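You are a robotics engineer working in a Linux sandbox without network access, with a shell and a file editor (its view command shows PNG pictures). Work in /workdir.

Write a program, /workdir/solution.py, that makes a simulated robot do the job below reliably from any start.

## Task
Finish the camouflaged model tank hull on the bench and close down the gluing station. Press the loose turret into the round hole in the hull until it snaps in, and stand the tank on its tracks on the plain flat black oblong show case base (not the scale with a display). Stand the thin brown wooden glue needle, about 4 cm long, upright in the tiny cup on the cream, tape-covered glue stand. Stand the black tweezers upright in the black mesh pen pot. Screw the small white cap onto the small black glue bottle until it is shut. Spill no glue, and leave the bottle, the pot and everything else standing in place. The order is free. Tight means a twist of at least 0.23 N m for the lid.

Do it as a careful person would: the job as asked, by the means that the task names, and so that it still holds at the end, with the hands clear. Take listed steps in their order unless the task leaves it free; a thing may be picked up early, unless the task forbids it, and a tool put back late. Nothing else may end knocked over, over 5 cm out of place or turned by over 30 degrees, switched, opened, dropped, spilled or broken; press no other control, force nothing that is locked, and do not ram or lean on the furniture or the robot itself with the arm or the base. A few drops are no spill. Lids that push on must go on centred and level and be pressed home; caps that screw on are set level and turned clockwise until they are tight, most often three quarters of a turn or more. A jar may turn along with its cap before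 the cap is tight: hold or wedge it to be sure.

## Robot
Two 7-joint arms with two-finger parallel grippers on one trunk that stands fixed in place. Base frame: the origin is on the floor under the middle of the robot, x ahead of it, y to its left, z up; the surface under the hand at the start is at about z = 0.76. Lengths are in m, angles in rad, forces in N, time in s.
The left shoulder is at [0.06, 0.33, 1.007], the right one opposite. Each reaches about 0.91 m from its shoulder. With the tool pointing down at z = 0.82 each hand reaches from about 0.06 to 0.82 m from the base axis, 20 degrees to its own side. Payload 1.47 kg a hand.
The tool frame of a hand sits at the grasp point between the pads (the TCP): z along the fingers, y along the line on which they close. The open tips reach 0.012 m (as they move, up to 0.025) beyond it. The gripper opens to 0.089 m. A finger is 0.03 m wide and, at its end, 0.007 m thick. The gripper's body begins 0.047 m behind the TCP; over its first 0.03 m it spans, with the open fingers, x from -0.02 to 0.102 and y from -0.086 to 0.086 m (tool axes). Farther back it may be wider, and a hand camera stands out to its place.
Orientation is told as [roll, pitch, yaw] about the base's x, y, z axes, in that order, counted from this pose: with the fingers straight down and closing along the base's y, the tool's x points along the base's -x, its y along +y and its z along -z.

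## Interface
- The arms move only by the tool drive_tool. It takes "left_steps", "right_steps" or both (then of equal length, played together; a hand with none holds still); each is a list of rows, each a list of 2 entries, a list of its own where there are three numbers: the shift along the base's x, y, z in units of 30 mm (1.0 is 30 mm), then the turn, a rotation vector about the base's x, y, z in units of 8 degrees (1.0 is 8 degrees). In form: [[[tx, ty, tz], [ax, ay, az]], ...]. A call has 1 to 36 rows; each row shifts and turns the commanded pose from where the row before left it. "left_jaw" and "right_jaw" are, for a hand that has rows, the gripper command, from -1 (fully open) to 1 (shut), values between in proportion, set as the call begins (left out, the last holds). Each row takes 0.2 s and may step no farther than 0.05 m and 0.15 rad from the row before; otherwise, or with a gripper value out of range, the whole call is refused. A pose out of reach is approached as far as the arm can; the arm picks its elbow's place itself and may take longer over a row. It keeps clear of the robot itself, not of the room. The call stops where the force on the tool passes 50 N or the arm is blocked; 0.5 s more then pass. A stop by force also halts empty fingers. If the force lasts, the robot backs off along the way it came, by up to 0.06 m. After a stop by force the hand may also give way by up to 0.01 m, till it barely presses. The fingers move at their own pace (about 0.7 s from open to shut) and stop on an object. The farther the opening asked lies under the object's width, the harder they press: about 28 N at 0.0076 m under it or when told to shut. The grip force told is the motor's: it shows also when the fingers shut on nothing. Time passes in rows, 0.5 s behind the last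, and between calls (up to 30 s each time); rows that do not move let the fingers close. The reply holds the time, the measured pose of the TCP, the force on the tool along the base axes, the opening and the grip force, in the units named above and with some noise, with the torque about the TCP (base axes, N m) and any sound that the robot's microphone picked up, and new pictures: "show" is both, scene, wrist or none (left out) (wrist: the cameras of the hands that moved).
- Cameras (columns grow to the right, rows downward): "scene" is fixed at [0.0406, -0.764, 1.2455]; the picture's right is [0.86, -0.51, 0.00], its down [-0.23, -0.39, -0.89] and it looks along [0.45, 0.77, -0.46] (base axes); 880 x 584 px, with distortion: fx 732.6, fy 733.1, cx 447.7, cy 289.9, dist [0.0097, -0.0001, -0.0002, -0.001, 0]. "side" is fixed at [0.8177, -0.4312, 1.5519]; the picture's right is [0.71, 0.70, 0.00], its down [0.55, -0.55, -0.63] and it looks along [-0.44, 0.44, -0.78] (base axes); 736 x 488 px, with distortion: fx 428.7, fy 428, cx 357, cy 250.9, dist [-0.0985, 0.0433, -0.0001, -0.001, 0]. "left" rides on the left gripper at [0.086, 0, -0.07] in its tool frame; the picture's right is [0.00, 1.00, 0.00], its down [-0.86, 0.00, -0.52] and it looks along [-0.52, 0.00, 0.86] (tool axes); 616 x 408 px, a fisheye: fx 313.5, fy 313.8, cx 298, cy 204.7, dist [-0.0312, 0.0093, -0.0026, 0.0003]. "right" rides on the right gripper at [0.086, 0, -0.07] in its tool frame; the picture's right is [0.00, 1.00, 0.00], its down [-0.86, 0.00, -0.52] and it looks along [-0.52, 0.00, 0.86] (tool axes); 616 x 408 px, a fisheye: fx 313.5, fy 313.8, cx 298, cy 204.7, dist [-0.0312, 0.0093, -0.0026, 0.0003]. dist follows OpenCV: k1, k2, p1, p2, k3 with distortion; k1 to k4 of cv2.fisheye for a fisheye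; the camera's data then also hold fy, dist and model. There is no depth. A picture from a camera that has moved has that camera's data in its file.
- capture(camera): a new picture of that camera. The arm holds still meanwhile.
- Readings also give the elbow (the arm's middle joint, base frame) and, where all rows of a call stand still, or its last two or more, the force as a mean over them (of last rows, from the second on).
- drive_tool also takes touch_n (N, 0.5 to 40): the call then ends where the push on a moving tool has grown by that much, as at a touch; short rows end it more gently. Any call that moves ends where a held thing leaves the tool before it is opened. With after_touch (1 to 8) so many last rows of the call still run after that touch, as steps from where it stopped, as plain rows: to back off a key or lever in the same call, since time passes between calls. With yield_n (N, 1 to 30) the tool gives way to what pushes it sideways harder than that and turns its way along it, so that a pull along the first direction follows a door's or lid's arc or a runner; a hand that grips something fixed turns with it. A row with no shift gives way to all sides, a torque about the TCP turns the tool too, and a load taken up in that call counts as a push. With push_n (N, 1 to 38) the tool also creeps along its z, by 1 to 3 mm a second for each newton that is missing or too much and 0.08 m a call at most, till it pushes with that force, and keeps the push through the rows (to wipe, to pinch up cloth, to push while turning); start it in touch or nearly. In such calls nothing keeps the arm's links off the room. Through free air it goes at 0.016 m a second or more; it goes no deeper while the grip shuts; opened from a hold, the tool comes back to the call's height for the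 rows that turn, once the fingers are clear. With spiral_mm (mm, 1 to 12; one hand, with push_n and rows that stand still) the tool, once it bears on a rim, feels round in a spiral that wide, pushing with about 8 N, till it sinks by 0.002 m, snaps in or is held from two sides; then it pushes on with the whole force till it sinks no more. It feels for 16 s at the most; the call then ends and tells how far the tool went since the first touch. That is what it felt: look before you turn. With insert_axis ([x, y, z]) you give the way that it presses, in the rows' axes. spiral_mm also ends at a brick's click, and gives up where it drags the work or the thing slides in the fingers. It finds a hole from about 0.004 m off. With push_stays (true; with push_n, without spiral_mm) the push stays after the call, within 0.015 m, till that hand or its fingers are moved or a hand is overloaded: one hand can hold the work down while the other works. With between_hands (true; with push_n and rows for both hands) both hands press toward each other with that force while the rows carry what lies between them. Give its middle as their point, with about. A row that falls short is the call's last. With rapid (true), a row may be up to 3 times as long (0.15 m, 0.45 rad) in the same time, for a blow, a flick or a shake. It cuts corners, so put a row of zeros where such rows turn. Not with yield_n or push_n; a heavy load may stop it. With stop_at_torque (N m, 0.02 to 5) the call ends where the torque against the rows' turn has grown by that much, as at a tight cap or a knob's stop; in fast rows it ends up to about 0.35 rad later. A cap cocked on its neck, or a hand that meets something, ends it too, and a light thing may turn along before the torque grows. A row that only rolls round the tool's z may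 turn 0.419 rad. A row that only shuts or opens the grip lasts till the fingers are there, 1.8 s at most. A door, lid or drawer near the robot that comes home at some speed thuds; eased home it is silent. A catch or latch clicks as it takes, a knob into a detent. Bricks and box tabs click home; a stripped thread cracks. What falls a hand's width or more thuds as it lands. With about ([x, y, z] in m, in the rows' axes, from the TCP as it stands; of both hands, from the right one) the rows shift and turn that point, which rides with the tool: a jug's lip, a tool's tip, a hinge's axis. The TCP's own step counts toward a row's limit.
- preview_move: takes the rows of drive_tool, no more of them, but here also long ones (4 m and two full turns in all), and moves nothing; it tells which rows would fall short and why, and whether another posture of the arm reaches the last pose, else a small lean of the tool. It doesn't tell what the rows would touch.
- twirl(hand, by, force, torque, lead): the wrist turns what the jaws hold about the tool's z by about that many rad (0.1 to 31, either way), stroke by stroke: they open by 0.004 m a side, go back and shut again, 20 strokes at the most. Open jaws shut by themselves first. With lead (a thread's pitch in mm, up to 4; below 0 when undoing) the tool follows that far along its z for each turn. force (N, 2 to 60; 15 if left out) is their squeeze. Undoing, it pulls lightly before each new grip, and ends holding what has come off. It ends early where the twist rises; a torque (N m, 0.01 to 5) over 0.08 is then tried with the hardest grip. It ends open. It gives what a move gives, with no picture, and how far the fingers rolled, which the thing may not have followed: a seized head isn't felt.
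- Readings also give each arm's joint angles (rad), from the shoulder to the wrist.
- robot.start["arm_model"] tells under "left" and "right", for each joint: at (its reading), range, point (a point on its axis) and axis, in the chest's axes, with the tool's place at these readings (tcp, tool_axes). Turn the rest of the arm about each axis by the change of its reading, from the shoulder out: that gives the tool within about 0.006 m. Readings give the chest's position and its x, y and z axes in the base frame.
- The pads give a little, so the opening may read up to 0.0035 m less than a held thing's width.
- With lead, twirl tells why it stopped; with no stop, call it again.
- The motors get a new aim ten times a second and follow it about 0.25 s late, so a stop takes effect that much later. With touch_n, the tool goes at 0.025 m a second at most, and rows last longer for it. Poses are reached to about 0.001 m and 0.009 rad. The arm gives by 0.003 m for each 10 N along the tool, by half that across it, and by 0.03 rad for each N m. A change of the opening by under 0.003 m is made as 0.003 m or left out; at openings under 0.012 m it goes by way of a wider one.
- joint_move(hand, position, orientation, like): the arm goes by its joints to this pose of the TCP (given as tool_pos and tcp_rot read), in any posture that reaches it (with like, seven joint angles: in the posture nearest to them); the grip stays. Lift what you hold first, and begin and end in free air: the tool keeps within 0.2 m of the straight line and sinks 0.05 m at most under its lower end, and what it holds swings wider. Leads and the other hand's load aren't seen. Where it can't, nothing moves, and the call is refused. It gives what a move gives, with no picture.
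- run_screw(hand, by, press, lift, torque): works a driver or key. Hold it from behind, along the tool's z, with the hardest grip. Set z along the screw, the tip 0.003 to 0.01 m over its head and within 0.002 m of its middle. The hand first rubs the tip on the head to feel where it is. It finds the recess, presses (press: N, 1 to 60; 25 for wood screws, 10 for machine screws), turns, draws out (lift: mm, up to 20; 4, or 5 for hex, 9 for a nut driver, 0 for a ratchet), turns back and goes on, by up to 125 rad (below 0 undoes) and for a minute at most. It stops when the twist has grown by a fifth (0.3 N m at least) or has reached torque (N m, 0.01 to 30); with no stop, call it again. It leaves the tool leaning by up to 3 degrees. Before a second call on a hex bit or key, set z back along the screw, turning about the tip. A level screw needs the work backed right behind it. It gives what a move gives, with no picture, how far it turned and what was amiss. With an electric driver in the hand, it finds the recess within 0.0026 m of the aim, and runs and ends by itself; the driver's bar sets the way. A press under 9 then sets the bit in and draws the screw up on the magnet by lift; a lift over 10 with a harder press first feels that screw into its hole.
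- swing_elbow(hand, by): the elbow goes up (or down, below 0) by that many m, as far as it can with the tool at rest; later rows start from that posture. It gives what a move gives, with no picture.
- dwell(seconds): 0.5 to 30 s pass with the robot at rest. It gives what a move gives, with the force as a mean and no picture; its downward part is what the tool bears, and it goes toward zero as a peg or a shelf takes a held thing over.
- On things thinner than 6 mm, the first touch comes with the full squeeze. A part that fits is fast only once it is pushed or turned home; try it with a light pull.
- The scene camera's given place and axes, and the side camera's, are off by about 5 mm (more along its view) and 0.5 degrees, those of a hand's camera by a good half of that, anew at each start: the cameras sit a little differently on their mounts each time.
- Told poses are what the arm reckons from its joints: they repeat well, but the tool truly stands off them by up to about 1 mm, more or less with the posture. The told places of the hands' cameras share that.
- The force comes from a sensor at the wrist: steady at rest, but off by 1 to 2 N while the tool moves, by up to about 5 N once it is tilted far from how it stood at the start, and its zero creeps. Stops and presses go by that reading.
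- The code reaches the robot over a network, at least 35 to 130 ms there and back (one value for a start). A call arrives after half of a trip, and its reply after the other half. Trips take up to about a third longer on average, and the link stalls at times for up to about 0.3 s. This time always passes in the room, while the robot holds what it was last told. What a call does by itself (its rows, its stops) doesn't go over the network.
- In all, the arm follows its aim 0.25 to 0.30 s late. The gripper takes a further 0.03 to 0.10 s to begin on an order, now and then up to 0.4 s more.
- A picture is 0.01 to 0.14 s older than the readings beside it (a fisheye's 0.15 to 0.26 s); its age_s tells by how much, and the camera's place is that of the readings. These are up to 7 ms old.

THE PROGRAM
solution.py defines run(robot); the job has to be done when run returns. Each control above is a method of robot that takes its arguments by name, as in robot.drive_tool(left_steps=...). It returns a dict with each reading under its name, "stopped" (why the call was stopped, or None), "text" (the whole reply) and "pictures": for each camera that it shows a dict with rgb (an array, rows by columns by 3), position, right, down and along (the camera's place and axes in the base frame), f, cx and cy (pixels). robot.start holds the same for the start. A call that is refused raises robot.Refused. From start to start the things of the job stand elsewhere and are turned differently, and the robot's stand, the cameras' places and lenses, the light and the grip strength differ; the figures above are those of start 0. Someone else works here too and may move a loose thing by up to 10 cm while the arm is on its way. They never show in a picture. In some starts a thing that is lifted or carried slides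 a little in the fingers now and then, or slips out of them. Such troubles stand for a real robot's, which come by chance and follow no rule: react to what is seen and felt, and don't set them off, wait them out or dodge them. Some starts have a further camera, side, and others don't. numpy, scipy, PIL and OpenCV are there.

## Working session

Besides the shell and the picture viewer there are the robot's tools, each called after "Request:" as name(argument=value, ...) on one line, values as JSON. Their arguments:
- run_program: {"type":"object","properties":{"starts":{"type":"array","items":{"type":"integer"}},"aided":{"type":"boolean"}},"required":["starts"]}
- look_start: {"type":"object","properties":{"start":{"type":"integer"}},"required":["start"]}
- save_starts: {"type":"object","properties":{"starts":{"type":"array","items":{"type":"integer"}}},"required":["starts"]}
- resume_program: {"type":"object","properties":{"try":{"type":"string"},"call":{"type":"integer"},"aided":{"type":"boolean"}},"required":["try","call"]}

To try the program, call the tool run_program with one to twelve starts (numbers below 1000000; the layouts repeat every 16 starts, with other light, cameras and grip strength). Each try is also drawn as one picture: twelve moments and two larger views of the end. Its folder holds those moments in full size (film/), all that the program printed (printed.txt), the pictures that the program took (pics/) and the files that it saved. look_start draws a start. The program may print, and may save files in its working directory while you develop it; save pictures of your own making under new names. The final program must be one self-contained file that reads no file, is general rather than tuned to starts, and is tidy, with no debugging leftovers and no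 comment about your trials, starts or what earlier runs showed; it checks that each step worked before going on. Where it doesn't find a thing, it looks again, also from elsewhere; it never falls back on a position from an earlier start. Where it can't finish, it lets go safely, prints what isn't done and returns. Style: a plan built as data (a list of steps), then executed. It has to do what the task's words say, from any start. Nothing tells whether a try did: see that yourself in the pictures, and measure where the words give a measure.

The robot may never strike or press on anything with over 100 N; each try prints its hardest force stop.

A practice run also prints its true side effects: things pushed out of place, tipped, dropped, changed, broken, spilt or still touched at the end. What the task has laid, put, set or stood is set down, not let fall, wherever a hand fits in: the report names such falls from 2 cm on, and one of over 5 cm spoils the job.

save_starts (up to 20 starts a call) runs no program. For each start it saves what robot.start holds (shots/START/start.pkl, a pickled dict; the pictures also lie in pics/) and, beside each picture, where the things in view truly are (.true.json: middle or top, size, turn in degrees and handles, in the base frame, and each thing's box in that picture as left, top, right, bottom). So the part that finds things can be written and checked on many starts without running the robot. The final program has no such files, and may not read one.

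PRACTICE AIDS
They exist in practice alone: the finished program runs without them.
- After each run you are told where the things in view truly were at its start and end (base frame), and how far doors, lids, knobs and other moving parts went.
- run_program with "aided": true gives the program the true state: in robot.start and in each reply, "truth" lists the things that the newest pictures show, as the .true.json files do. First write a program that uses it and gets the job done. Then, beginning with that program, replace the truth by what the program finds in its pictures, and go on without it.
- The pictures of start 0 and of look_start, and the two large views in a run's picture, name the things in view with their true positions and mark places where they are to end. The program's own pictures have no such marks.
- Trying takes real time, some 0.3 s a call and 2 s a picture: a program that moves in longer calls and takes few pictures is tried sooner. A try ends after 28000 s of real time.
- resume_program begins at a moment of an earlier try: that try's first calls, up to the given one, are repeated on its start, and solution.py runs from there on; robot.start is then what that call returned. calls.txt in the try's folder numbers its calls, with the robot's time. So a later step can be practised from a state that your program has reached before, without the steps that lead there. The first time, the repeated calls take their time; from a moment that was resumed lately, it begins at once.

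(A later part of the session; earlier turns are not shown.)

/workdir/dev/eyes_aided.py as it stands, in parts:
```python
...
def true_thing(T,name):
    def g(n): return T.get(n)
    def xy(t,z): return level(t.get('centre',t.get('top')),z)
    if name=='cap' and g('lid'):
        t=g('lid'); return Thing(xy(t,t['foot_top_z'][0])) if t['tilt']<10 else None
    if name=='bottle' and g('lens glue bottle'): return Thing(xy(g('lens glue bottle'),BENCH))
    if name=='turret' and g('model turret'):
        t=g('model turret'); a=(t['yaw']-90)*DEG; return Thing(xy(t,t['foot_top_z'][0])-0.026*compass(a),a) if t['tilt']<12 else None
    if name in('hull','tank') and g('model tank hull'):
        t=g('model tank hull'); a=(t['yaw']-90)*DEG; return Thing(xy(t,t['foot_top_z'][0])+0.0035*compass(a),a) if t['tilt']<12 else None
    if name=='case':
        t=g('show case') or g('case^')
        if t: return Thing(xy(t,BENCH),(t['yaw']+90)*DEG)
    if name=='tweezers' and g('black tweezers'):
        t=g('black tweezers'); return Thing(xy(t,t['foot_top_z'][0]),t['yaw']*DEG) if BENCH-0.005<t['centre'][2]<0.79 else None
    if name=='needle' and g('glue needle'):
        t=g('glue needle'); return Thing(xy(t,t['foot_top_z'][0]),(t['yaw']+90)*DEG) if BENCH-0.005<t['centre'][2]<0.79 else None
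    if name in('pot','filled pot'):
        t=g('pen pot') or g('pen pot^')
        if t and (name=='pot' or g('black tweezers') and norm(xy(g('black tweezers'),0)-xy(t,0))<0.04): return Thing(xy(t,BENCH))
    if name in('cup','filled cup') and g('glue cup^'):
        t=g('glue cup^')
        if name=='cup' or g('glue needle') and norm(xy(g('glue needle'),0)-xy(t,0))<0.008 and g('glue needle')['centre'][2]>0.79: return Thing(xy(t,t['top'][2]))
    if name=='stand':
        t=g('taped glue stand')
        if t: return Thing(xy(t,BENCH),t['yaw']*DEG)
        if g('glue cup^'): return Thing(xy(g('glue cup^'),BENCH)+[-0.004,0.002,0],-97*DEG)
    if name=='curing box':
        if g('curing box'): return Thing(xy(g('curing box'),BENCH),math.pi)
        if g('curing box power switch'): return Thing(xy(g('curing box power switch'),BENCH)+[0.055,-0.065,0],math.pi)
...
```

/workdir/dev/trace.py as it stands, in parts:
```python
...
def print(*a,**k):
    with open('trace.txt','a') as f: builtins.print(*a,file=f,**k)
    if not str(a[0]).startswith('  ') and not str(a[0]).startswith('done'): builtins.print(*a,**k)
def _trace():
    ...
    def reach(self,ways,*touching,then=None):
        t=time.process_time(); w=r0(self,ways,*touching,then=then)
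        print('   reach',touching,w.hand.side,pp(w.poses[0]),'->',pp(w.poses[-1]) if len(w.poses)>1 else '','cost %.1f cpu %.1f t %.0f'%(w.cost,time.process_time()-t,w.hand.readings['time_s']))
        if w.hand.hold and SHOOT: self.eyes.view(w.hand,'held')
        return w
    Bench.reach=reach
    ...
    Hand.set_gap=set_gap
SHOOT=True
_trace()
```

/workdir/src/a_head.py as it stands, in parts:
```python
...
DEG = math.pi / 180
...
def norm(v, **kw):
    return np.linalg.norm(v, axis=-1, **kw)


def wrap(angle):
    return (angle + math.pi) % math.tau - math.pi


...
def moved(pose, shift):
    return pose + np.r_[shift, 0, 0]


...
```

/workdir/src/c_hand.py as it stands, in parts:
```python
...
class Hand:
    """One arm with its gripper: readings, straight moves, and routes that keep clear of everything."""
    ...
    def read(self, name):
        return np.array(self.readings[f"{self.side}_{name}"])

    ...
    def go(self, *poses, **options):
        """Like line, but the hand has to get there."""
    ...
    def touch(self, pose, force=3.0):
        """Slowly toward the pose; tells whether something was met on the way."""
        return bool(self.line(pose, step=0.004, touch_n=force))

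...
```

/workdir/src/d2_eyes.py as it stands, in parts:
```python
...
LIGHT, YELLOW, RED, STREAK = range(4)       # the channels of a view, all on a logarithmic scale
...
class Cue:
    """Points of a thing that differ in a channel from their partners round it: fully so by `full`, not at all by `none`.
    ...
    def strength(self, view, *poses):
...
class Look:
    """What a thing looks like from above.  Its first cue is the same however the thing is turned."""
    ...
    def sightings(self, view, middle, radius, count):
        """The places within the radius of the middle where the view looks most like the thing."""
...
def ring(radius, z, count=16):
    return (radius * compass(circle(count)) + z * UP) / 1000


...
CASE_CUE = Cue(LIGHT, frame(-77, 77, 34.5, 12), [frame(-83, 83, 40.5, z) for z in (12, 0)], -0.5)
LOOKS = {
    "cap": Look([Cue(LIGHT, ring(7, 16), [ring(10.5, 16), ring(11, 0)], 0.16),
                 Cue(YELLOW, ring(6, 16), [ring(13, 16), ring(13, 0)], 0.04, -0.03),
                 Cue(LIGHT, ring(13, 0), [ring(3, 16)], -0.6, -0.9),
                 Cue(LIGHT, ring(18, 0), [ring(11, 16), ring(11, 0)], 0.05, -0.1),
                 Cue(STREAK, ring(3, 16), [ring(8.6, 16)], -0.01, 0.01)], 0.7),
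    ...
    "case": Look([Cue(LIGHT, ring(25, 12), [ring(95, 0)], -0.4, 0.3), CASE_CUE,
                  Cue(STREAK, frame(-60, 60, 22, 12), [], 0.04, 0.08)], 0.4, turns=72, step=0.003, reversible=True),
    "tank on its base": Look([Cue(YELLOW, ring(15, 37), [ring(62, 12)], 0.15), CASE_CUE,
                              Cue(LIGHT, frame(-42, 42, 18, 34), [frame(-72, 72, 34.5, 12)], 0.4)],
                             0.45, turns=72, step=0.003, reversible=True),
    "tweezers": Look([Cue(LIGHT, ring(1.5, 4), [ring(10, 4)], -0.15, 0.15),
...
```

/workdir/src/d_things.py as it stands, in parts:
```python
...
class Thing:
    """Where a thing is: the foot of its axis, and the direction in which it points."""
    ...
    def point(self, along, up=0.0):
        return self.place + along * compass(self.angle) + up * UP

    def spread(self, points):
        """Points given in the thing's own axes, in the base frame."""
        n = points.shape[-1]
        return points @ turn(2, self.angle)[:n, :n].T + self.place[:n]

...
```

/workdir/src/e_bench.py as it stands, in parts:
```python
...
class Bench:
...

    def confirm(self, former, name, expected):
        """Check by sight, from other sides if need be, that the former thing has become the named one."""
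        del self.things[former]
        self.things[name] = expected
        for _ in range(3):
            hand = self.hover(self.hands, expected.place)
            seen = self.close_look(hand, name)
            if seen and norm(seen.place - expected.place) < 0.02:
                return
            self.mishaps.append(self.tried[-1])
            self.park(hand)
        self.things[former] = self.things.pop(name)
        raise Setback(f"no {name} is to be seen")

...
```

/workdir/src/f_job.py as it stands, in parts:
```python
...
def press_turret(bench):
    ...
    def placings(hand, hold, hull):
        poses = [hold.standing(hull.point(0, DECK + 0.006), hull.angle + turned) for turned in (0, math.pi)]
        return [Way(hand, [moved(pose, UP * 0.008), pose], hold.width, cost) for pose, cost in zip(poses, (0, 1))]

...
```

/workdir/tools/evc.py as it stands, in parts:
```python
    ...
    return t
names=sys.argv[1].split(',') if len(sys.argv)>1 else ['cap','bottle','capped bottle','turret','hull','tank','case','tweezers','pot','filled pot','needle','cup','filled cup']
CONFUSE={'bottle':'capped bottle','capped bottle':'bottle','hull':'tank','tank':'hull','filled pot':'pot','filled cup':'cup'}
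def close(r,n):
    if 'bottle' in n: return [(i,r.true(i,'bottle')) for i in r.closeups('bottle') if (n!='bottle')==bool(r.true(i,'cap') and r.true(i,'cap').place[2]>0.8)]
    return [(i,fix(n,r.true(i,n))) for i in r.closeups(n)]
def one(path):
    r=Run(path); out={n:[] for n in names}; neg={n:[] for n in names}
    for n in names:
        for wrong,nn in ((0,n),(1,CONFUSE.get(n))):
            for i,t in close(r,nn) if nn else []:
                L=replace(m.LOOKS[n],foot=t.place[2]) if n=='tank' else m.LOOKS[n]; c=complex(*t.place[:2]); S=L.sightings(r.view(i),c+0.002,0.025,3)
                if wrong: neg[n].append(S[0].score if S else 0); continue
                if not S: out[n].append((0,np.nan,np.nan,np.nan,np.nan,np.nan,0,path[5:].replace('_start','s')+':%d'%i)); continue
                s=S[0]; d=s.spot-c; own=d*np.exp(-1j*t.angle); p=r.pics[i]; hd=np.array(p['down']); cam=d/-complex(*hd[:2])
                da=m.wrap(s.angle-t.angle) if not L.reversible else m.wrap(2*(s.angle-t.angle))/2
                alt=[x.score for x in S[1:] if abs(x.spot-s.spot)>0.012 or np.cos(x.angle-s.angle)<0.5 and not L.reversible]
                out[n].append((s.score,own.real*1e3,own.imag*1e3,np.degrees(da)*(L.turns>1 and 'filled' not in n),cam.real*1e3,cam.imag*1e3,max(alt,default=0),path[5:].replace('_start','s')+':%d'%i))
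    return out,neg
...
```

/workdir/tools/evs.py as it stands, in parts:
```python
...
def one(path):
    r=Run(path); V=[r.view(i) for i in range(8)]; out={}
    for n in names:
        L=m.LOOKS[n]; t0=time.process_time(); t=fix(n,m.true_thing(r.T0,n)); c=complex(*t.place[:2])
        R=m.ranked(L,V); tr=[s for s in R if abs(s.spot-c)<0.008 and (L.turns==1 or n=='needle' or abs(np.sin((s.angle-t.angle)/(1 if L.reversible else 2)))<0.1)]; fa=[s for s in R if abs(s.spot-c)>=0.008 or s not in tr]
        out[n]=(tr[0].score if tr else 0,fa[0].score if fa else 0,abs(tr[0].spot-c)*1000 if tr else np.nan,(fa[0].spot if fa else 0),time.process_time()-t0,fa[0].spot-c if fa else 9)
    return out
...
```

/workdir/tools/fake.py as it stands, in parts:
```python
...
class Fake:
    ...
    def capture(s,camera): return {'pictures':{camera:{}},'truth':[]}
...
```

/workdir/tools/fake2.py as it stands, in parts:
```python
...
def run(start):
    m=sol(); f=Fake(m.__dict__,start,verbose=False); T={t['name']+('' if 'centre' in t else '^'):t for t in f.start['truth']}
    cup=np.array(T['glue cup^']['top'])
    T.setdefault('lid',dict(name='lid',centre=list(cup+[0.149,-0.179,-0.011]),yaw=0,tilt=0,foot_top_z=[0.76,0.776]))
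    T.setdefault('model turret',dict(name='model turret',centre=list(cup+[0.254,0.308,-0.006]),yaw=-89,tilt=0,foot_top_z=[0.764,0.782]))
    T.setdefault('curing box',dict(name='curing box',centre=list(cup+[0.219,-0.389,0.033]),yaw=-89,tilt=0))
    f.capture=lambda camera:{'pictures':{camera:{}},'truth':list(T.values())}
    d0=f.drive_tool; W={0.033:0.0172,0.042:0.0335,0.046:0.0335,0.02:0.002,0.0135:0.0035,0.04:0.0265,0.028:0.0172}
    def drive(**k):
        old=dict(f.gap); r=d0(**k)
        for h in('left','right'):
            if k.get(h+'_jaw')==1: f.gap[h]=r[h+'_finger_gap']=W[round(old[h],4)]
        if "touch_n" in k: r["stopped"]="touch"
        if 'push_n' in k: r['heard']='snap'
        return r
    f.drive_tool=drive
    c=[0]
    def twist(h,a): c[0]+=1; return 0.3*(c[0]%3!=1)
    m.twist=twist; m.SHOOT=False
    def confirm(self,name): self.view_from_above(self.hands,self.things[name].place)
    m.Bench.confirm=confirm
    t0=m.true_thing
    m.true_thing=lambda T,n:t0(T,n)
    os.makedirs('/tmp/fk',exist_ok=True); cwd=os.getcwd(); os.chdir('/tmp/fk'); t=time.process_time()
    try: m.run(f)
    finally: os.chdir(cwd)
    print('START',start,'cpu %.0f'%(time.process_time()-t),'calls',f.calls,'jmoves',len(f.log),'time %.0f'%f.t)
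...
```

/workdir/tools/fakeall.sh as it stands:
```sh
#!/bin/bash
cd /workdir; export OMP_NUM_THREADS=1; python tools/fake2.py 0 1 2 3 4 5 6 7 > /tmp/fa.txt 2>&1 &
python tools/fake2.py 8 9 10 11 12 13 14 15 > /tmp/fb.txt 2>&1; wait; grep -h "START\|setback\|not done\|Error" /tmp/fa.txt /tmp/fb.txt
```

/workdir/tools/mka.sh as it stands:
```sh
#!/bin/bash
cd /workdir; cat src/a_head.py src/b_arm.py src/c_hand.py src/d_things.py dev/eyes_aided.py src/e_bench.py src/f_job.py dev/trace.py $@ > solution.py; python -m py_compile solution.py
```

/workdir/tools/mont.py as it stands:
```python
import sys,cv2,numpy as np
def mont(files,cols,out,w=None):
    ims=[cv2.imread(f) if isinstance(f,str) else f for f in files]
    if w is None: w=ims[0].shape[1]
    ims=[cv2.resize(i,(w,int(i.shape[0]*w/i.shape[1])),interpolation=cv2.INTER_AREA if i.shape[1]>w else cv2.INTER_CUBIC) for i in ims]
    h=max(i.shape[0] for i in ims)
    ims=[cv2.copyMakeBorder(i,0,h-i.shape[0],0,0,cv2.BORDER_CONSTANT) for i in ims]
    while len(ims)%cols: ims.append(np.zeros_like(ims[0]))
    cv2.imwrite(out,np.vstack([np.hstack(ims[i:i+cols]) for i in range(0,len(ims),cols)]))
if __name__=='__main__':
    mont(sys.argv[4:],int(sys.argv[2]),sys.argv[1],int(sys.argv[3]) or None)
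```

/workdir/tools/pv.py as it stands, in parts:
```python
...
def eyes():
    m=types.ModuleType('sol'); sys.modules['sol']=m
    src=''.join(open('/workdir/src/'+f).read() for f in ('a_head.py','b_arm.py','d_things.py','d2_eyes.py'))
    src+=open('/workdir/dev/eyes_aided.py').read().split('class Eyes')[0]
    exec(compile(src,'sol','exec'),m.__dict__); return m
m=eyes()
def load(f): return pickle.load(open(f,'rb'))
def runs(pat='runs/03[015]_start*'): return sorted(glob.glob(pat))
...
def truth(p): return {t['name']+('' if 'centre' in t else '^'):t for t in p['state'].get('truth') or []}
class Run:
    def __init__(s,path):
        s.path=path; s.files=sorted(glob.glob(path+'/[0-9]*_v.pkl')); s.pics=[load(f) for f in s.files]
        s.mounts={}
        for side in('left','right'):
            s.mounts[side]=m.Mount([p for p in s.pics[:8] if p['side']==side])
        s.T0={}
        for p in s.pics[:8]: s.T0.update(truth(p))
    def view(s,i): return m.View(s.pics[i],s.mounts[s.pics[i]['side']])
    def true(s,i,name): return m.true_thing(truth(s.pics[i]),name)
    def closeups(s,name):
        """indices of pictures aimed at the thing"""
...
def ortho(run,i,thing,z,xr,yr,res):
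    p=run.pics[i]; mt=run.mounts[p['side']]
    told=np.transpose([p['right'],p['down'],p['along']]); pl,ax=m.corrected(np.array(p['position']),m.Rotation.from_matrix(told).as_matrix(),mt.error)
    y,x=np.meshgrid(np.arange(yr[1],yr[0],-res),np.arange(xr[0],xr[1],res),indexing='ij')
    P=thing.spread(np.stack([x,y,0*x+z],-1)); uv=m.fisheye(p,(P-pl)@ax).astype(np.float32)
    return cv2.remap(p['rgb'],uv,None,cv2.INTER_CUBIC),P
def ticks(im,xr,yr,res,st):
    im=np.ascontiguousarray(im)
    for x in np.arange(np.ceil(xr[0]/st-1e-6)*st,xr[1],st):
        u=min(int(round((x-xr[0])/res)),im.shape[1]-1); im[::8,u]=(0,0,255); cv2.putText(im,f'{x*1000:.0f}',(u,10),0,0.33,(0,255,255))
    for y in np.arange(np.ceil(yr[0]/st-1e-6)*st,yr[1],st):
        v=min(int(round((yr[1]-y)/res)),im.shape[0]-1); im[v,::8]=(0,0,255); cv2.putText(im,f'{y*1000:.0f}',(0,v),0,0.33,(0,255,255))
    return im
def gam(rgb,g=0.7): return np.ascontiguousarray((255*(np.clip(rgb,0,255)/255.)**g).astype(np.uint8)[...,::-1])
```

```bash
cd /workdir && export OMP_NUM_THREADS=1 && python - <<'E'
s=open('dev/eyes_aided.py').read().split('class Eyes')[0]
s=s.replace("name=='bottle' and","name in('bottle','capped bottle') and").replace("if name=='case':","if name in('case','tank on its base'):")
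s+='''def true_ref(T,n):
    t=true_thing(T,n)
    if t is None: return t
    if n=='needle': return Thing(t.point(-0.01125),t.angle)
    if n=='curing box': return Thing(t.spread(np.array([0.055,-0.065,0])),t.angle)
    if n in('cup','filled cup'): return Thing(t.place+[0.0021,-0.0003,0],0)
    return t
'''
open('dev/truth.py','w').write(s)
s=open('dev/trace.py').read()
s=s.replace("        if w.hand.hold and SHOOT: self.eyes.view(w.hand,'held')\n","        if w.hand.hold and SHOOT: w.hand.picture()\n")
s=s.replace("SHOOT=True",'''    N=[0]; last={}; now={}
    def picture(hand):
        rep=hand.robot.capture(camera=hand.side); d=dict(rep['pictures'][hand.side])
        d['state']={k:v for k,v in hand.readings.items() if k not in('pictures','text','arm_model')}; d['state']['truth']=rep.get('truth'); d['side']=hand.side; d['held']=hand.hold.name if hand.hold else None
        if 'rgb' in d: pickle.dump(d,open('%03d_%s.pkl'%(N[0],'held' if hand.hold else 'v'),'wb'))
        T={t['name']+('' if 'centre' in t else '^'):t for t in rep.get('truth') or []}; now.update(T)
        for k,t in T.items():
            if 'centre' in t and 'yaw' in t and not any(w in k for w in('wheel','stowage','hatch','scrap','card')):
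                o=last.get(k)
                if o and (norm(np.subtract(o['centre'],t['centre']))>0.0025 or abs(wrap((o['yaw']-t['yaw'])*DEG))>0.07): print('      [%d t=%.0f] %s: %s %s -> %s %s tilt %s'%(N[0],hand.readings['time_s'],k,o['centre'],o['yaw'],t['centre'],t['yaw'],t['tilt'])); last[k]=t
                elif not o: last[k]=t
        N[0]+=1
        return d
    Hand.picture=picture
    def versus(name,seen):
        t=true_ref(now,name)
        if not seen: return 'None'
        return '%s %.0f'%(np.round(seen.place[:2],4),seen.angle/DEG)+(' err %s %.1f'%(np.round((seen.place-t.place)[:2]*1e3,1),wrap(seen.angle-t.angle)/DEG*(LOOKS[name].turns>1)) if t else '')
    global found,located
    f0,l0,th0=found,located,Look.thing; score=[0]
    def thing(self,s,*a): score[0]=s.score; return th0(self,s,*a)
    Look.thing=thing
    def found(name,views,vain):
        r=f0(name,views,vain); print('   found',name,'%.2f'%score[0],versus(name,r)); return r
    def located(name,view,expected):
        r=l0(name,view,expected); print('   located [%d]'%(N[0]-1),name,'%.2f'%score[0] if r else [round(s.score,2) for s in LOOKS[name].sightings(view,expected.spot,0.03,3)],versus(name,r)); return r
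    global twist
    w0=twist
    def twist(h,a):
        r=w0(h,a); print('   twist %.3f'%r); return r
SHOOT=False''')
open('dev/trace.py','w').write(s)
s=open('tools/fake2.py').read()
a=s.index("    def confirm"); b=s.index("    os.makedirs")
s=s[:a]+'''    m.Mount=lambda p:None; m.View=lambda p,q:None
    m.found=lambda n,v,x:m.true_ref(T,n)
    m.located=lambda n,v,e:e
    def peck(hand,pose,play,depth,home=None): hand.go(pose); hand.touch(m.moved(pose,-m.UP*(depth+0.005)))
    m.peck=peck
'''+s[b:]
open('tools/fake2.py','w').write(s)
s=open('tools/pv.py').read()
s=s.replace("open('/workdir/dev/eyes_aided.py').read().split('class Eyes')[0]","open('/workdir/dev/truth.py').read()")
s=s.replace("s.pics=[load(f) for f in s.files]","s.pics=[load(f) for f in s.files]; s.n=8 if int(os.path.basename(path)[:3])<37 else 10").replace("s.pics[:8]","s.pics[:s.n]").replace("i>=8","i>=s.n")
open('tools/pv.py','w').write(s)
import re
for f in ('evs','cands','at','cues'):
    s=open(f'tools/{f}.py').read().replace('range(8)','range(r.n)'); open(f'tools/{f}.py','w').write(s)
s=open('tools/evc.py').read()
s=s.replace("L=replace(m.LOOKS[n],foot=t.place[2]) if n=='tank' else m.LOOKS[n]","L=m.LOOKS[n]").replace("    if 'bottle' in n:","    if n=='tank on its base': return [(i,r.true(i,'case')) for i in r.closeups('tank') if r.true(i,'tank').place[2]>0.765]\n    if n=='tank': return [(i,r.true(i,n)) for i in r.closeups('tank') if r.true(i,n).place[2]<0.765]\n    if 'bottle' in n:").replace("'filled cup':'cup'","'filled cup':'cup','tank on its base':'case'").replace("'tank','case'","'tank','tank on its base','case'")
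open('tools/evc.py','w').write(s)
open('tools/mka.sh','w').write('''#!/bin/bash
cd /workdir; cat src/a_head.py src/b_arm.py src/c_hand.py src/d_things.py src/d2_eyes.py src/e_bench.py src/f_job.py dev/truth.py dev/trace.py $@ > solution.py; python -m py_compile solution.py
''')
open('tools/mkf.sh','w').write('''#!/bin/bash
cd /workdir; cat src/a_head.py src/b_arm.py src/c_hand.py src/d_things.py src/d2_eyes.py src/e_bench.py src/f_job.py > solution.py; python -m py_compile solution.py
''')
E
chmod +x tools/*.sh; tools/mka.sh; python tools/evc.py "tank,tank on its base,tweezers"; python tools/evs.py "curing box"; time tools/fakeall.sh
```

```text
tank          n18 min 0.61 (035s5:20) med 0.92 alt-gap 0.09 (035s4:17) neg 0.37 | own [ 0.6 -0.3 -0.2] sd [0.8 0.5 0.5] | hand [ 0.5 -0.2] sd [0.9 0.6] | max 2.0 (035s5:20) 1 deg
tank on its base n17 min 0.46 (035s14:20) med 0.85 alt-gap 0.09 (035s5:21) neg 0.00 | own [ 0.8 -0.1  0.2] sd [4.4 1.1 0.5] | hand [-0.2 -0.1] sd [4.4 1.2] | max 17.1 (035s5:21) 1 deg
tweezers      n19 min 0.51 (035s12:20) med 0.90 alt-gap 0.24 (035s12:20) neg 0.00 | own [0.9 1.7 0.1] sd [1.5 0.8 0.4] | hand [0.6 0.9] sd [1.7 1.7] | max 6.2 (035s8:20) 1 deg
curing box  true min 0.00 med 1.00 | false max 0.34 med 0.00 | err max 7.7 | cpu 0.3 | worst 030s1 0.00/0.00@(0.000,0.000) 035s7 0.00/0.00@(0.000,0.000) 035s12 0.58/0.00@(0.000,0.000)
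START 0 cpu 24 calls 169 jmoves 38 time 326
setback, stand the tweezers in the pen pot: no arm can get there
setback, stand the tweezers in the pen pot: no arm can get there
START 1 cpu 23 calls 169 jmoves 35 time 330
START 2 cpu 31 calls 163 jmoves 35 time 327
START 3 cpu 31 calls 156 jmoves 27 time 298
START 4 cpu 28 calls 170 jmoves 40 time 332
START 5 cpu 33 calls 154 jmoves 27 time 304
START 6 cpu 28 calls 142 jmoves 18 time 290
START 7 cpu 33 calls 162 jmoves 32 time 315
START 8 cpu 18 calls 169 jmoves 38 time 324
START 9 cpu 32 calls 159 jmoves 32 time 308
START 10 cpu 27 calls 158 jmoves 30 time 308
START 11 cpu 31 calls 169 jmoves 39 time 326
START 12 cpu 26 calls 153 jmoves 25 time 304
START 13 cpu 18 calls 165 jmoves 36 time 325
START 14 cpu 29 calls 163 jmoves 34 time 315
START 15 cpu 18 calls 152 jmoves 24 time 296
real	3m54.037s
user	7m4.383s
sys	0m5.926s
```

```bash
cd /workdir && export OMP_NUM_THREADS=1 && python - <<'E'
import sys; sys.path.insert(0,'/workdir/tools')
from pv import *
ims=[]; L=m.LOOKS['tank on its base']
for p in runs():
    r=Run(p)
    for i in r.closeups('tank'):
        if r.true(i,'tank').place[2]>0.765:
            t=r.true(i,'case'); v=r.view(i); s=L.sightings(v,t.spot,0.03,3)[0]
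            print(p[5:],i,round(s.score,2),round(abs(s.spot-t.spot)*1e3,1),np.round([q.strength(v,np.array([s.spot]),np.array([s.angle]),L.foot)[0] for q in L.cues],2))
            if s.score<0.7 or abs(s.spot-t.spot)>0.005: xr,yr=(-.11,.11),(-.06,.06); ims.append(ticks(gam(ortho(r,i,t,0.012,xr,yr,.0006)[0]),xr,yr,.0006,.02)[:199,:366])
ims=ims[:6]; ims+=[0*ims[0]]*(6-len(ims))
cv2.imwrite('view/a.png',np.vstack([np.hstack(ims[k:k+3]) for k in (0,3)]))
E
```

```text
030_start1 15 0.95 0.7 [0.97 0.96 1.  ]
031_start2 18 0.54 2.0 [0.57 0.87 1.  ]
031_start3 18 0.85 1.4 [0.82 0.96 1.  ]
031_start5 16 0.61 2.0 [0.6  0.88 1.  ]
031_start6 28 0.9 1.0 [0.87 0.96 1.  ]
035_start10 18 0.91 1.2 [0.86 1.   0.98]
035_start11 20 0.51 2.1 [0.57 0.87 0.98]
035_start12 18 0.93 2.5 [0.96 0.96 0.99]
035_start13 18 0.81 1.8 [0.78 0.93 0.99]
035_start14 20 0.47 3.1 [0.53 0.61 0.98]
035_start15 18 0.76 4.4 [0.78 0.92 0.99]
035_start4 18 0.93 1.0 [0.86 0.95 0.94]
035_start5 21 0.6 17.1 [0.74 0.82 0.98]
035_start6 17 0.89 1.9 [0.89 0.96 0.87]
035_start7 18 0.82 2.0 [0.81 1.   1.  ]
035_start8 18 0.95 2.0 [0.96 0.97 0.99]
035_start9 20 0.87 1.4 [0.89 1.   0.93]
```

View /workdir/view/a.png

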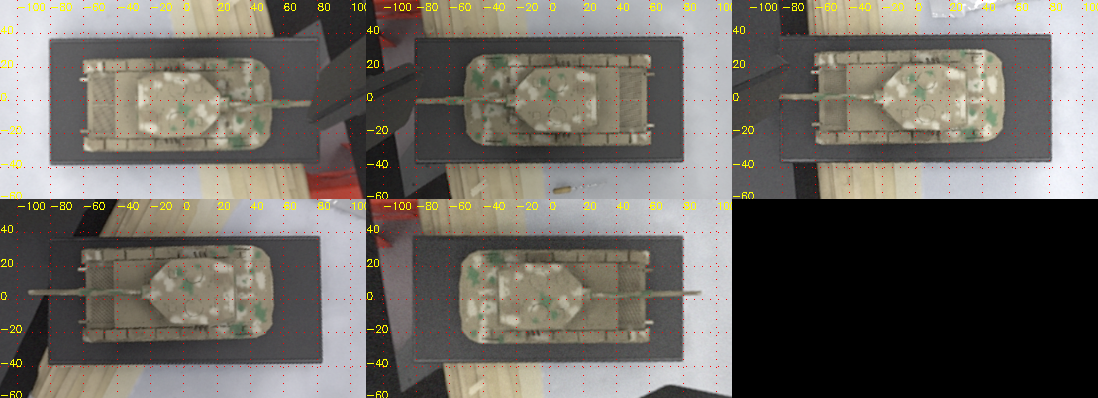

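```bash
cd /workdir && export OMP_NUM_THREADS=1 && python - <<'E'
s=open('src/d2_eyes.py').read()
s=s.replace('''Look([Cue(YELLOW, ring(15, 37), [ring(62, 12)], 0.15), CASE_CUE,''','''Look([Cue(YELLOW, ring(15, 37), [], 0.15), CASE_CUE,''').replace("0.45, turns=72, step=0.003, reversible=True","0.4, turns=72, step=0.003, reversible=True")
open('src/d2_eyes.py','w').write(s)
s=open('src/f_job.py').read()
s=s.replace("zip(poses, (0, 1))","zip(poses, (0, 3))")
open('src/f_job.py','w').write(s)
E
python tools/evc.py "tank on its base"; tools/mka.sh
```

```text
tank on its base n17 min 0.80 (035s14:20) med 0.98 alt-gap 0.12 (035s5:21) neg 0.00 | own [-0.1 -0.3 -0. ] sd [1.1 0.8 0.3] | hand [0.7 0.3] sd [0.9 0.8] | max 2.4 (035s15:18) 1 deg
```

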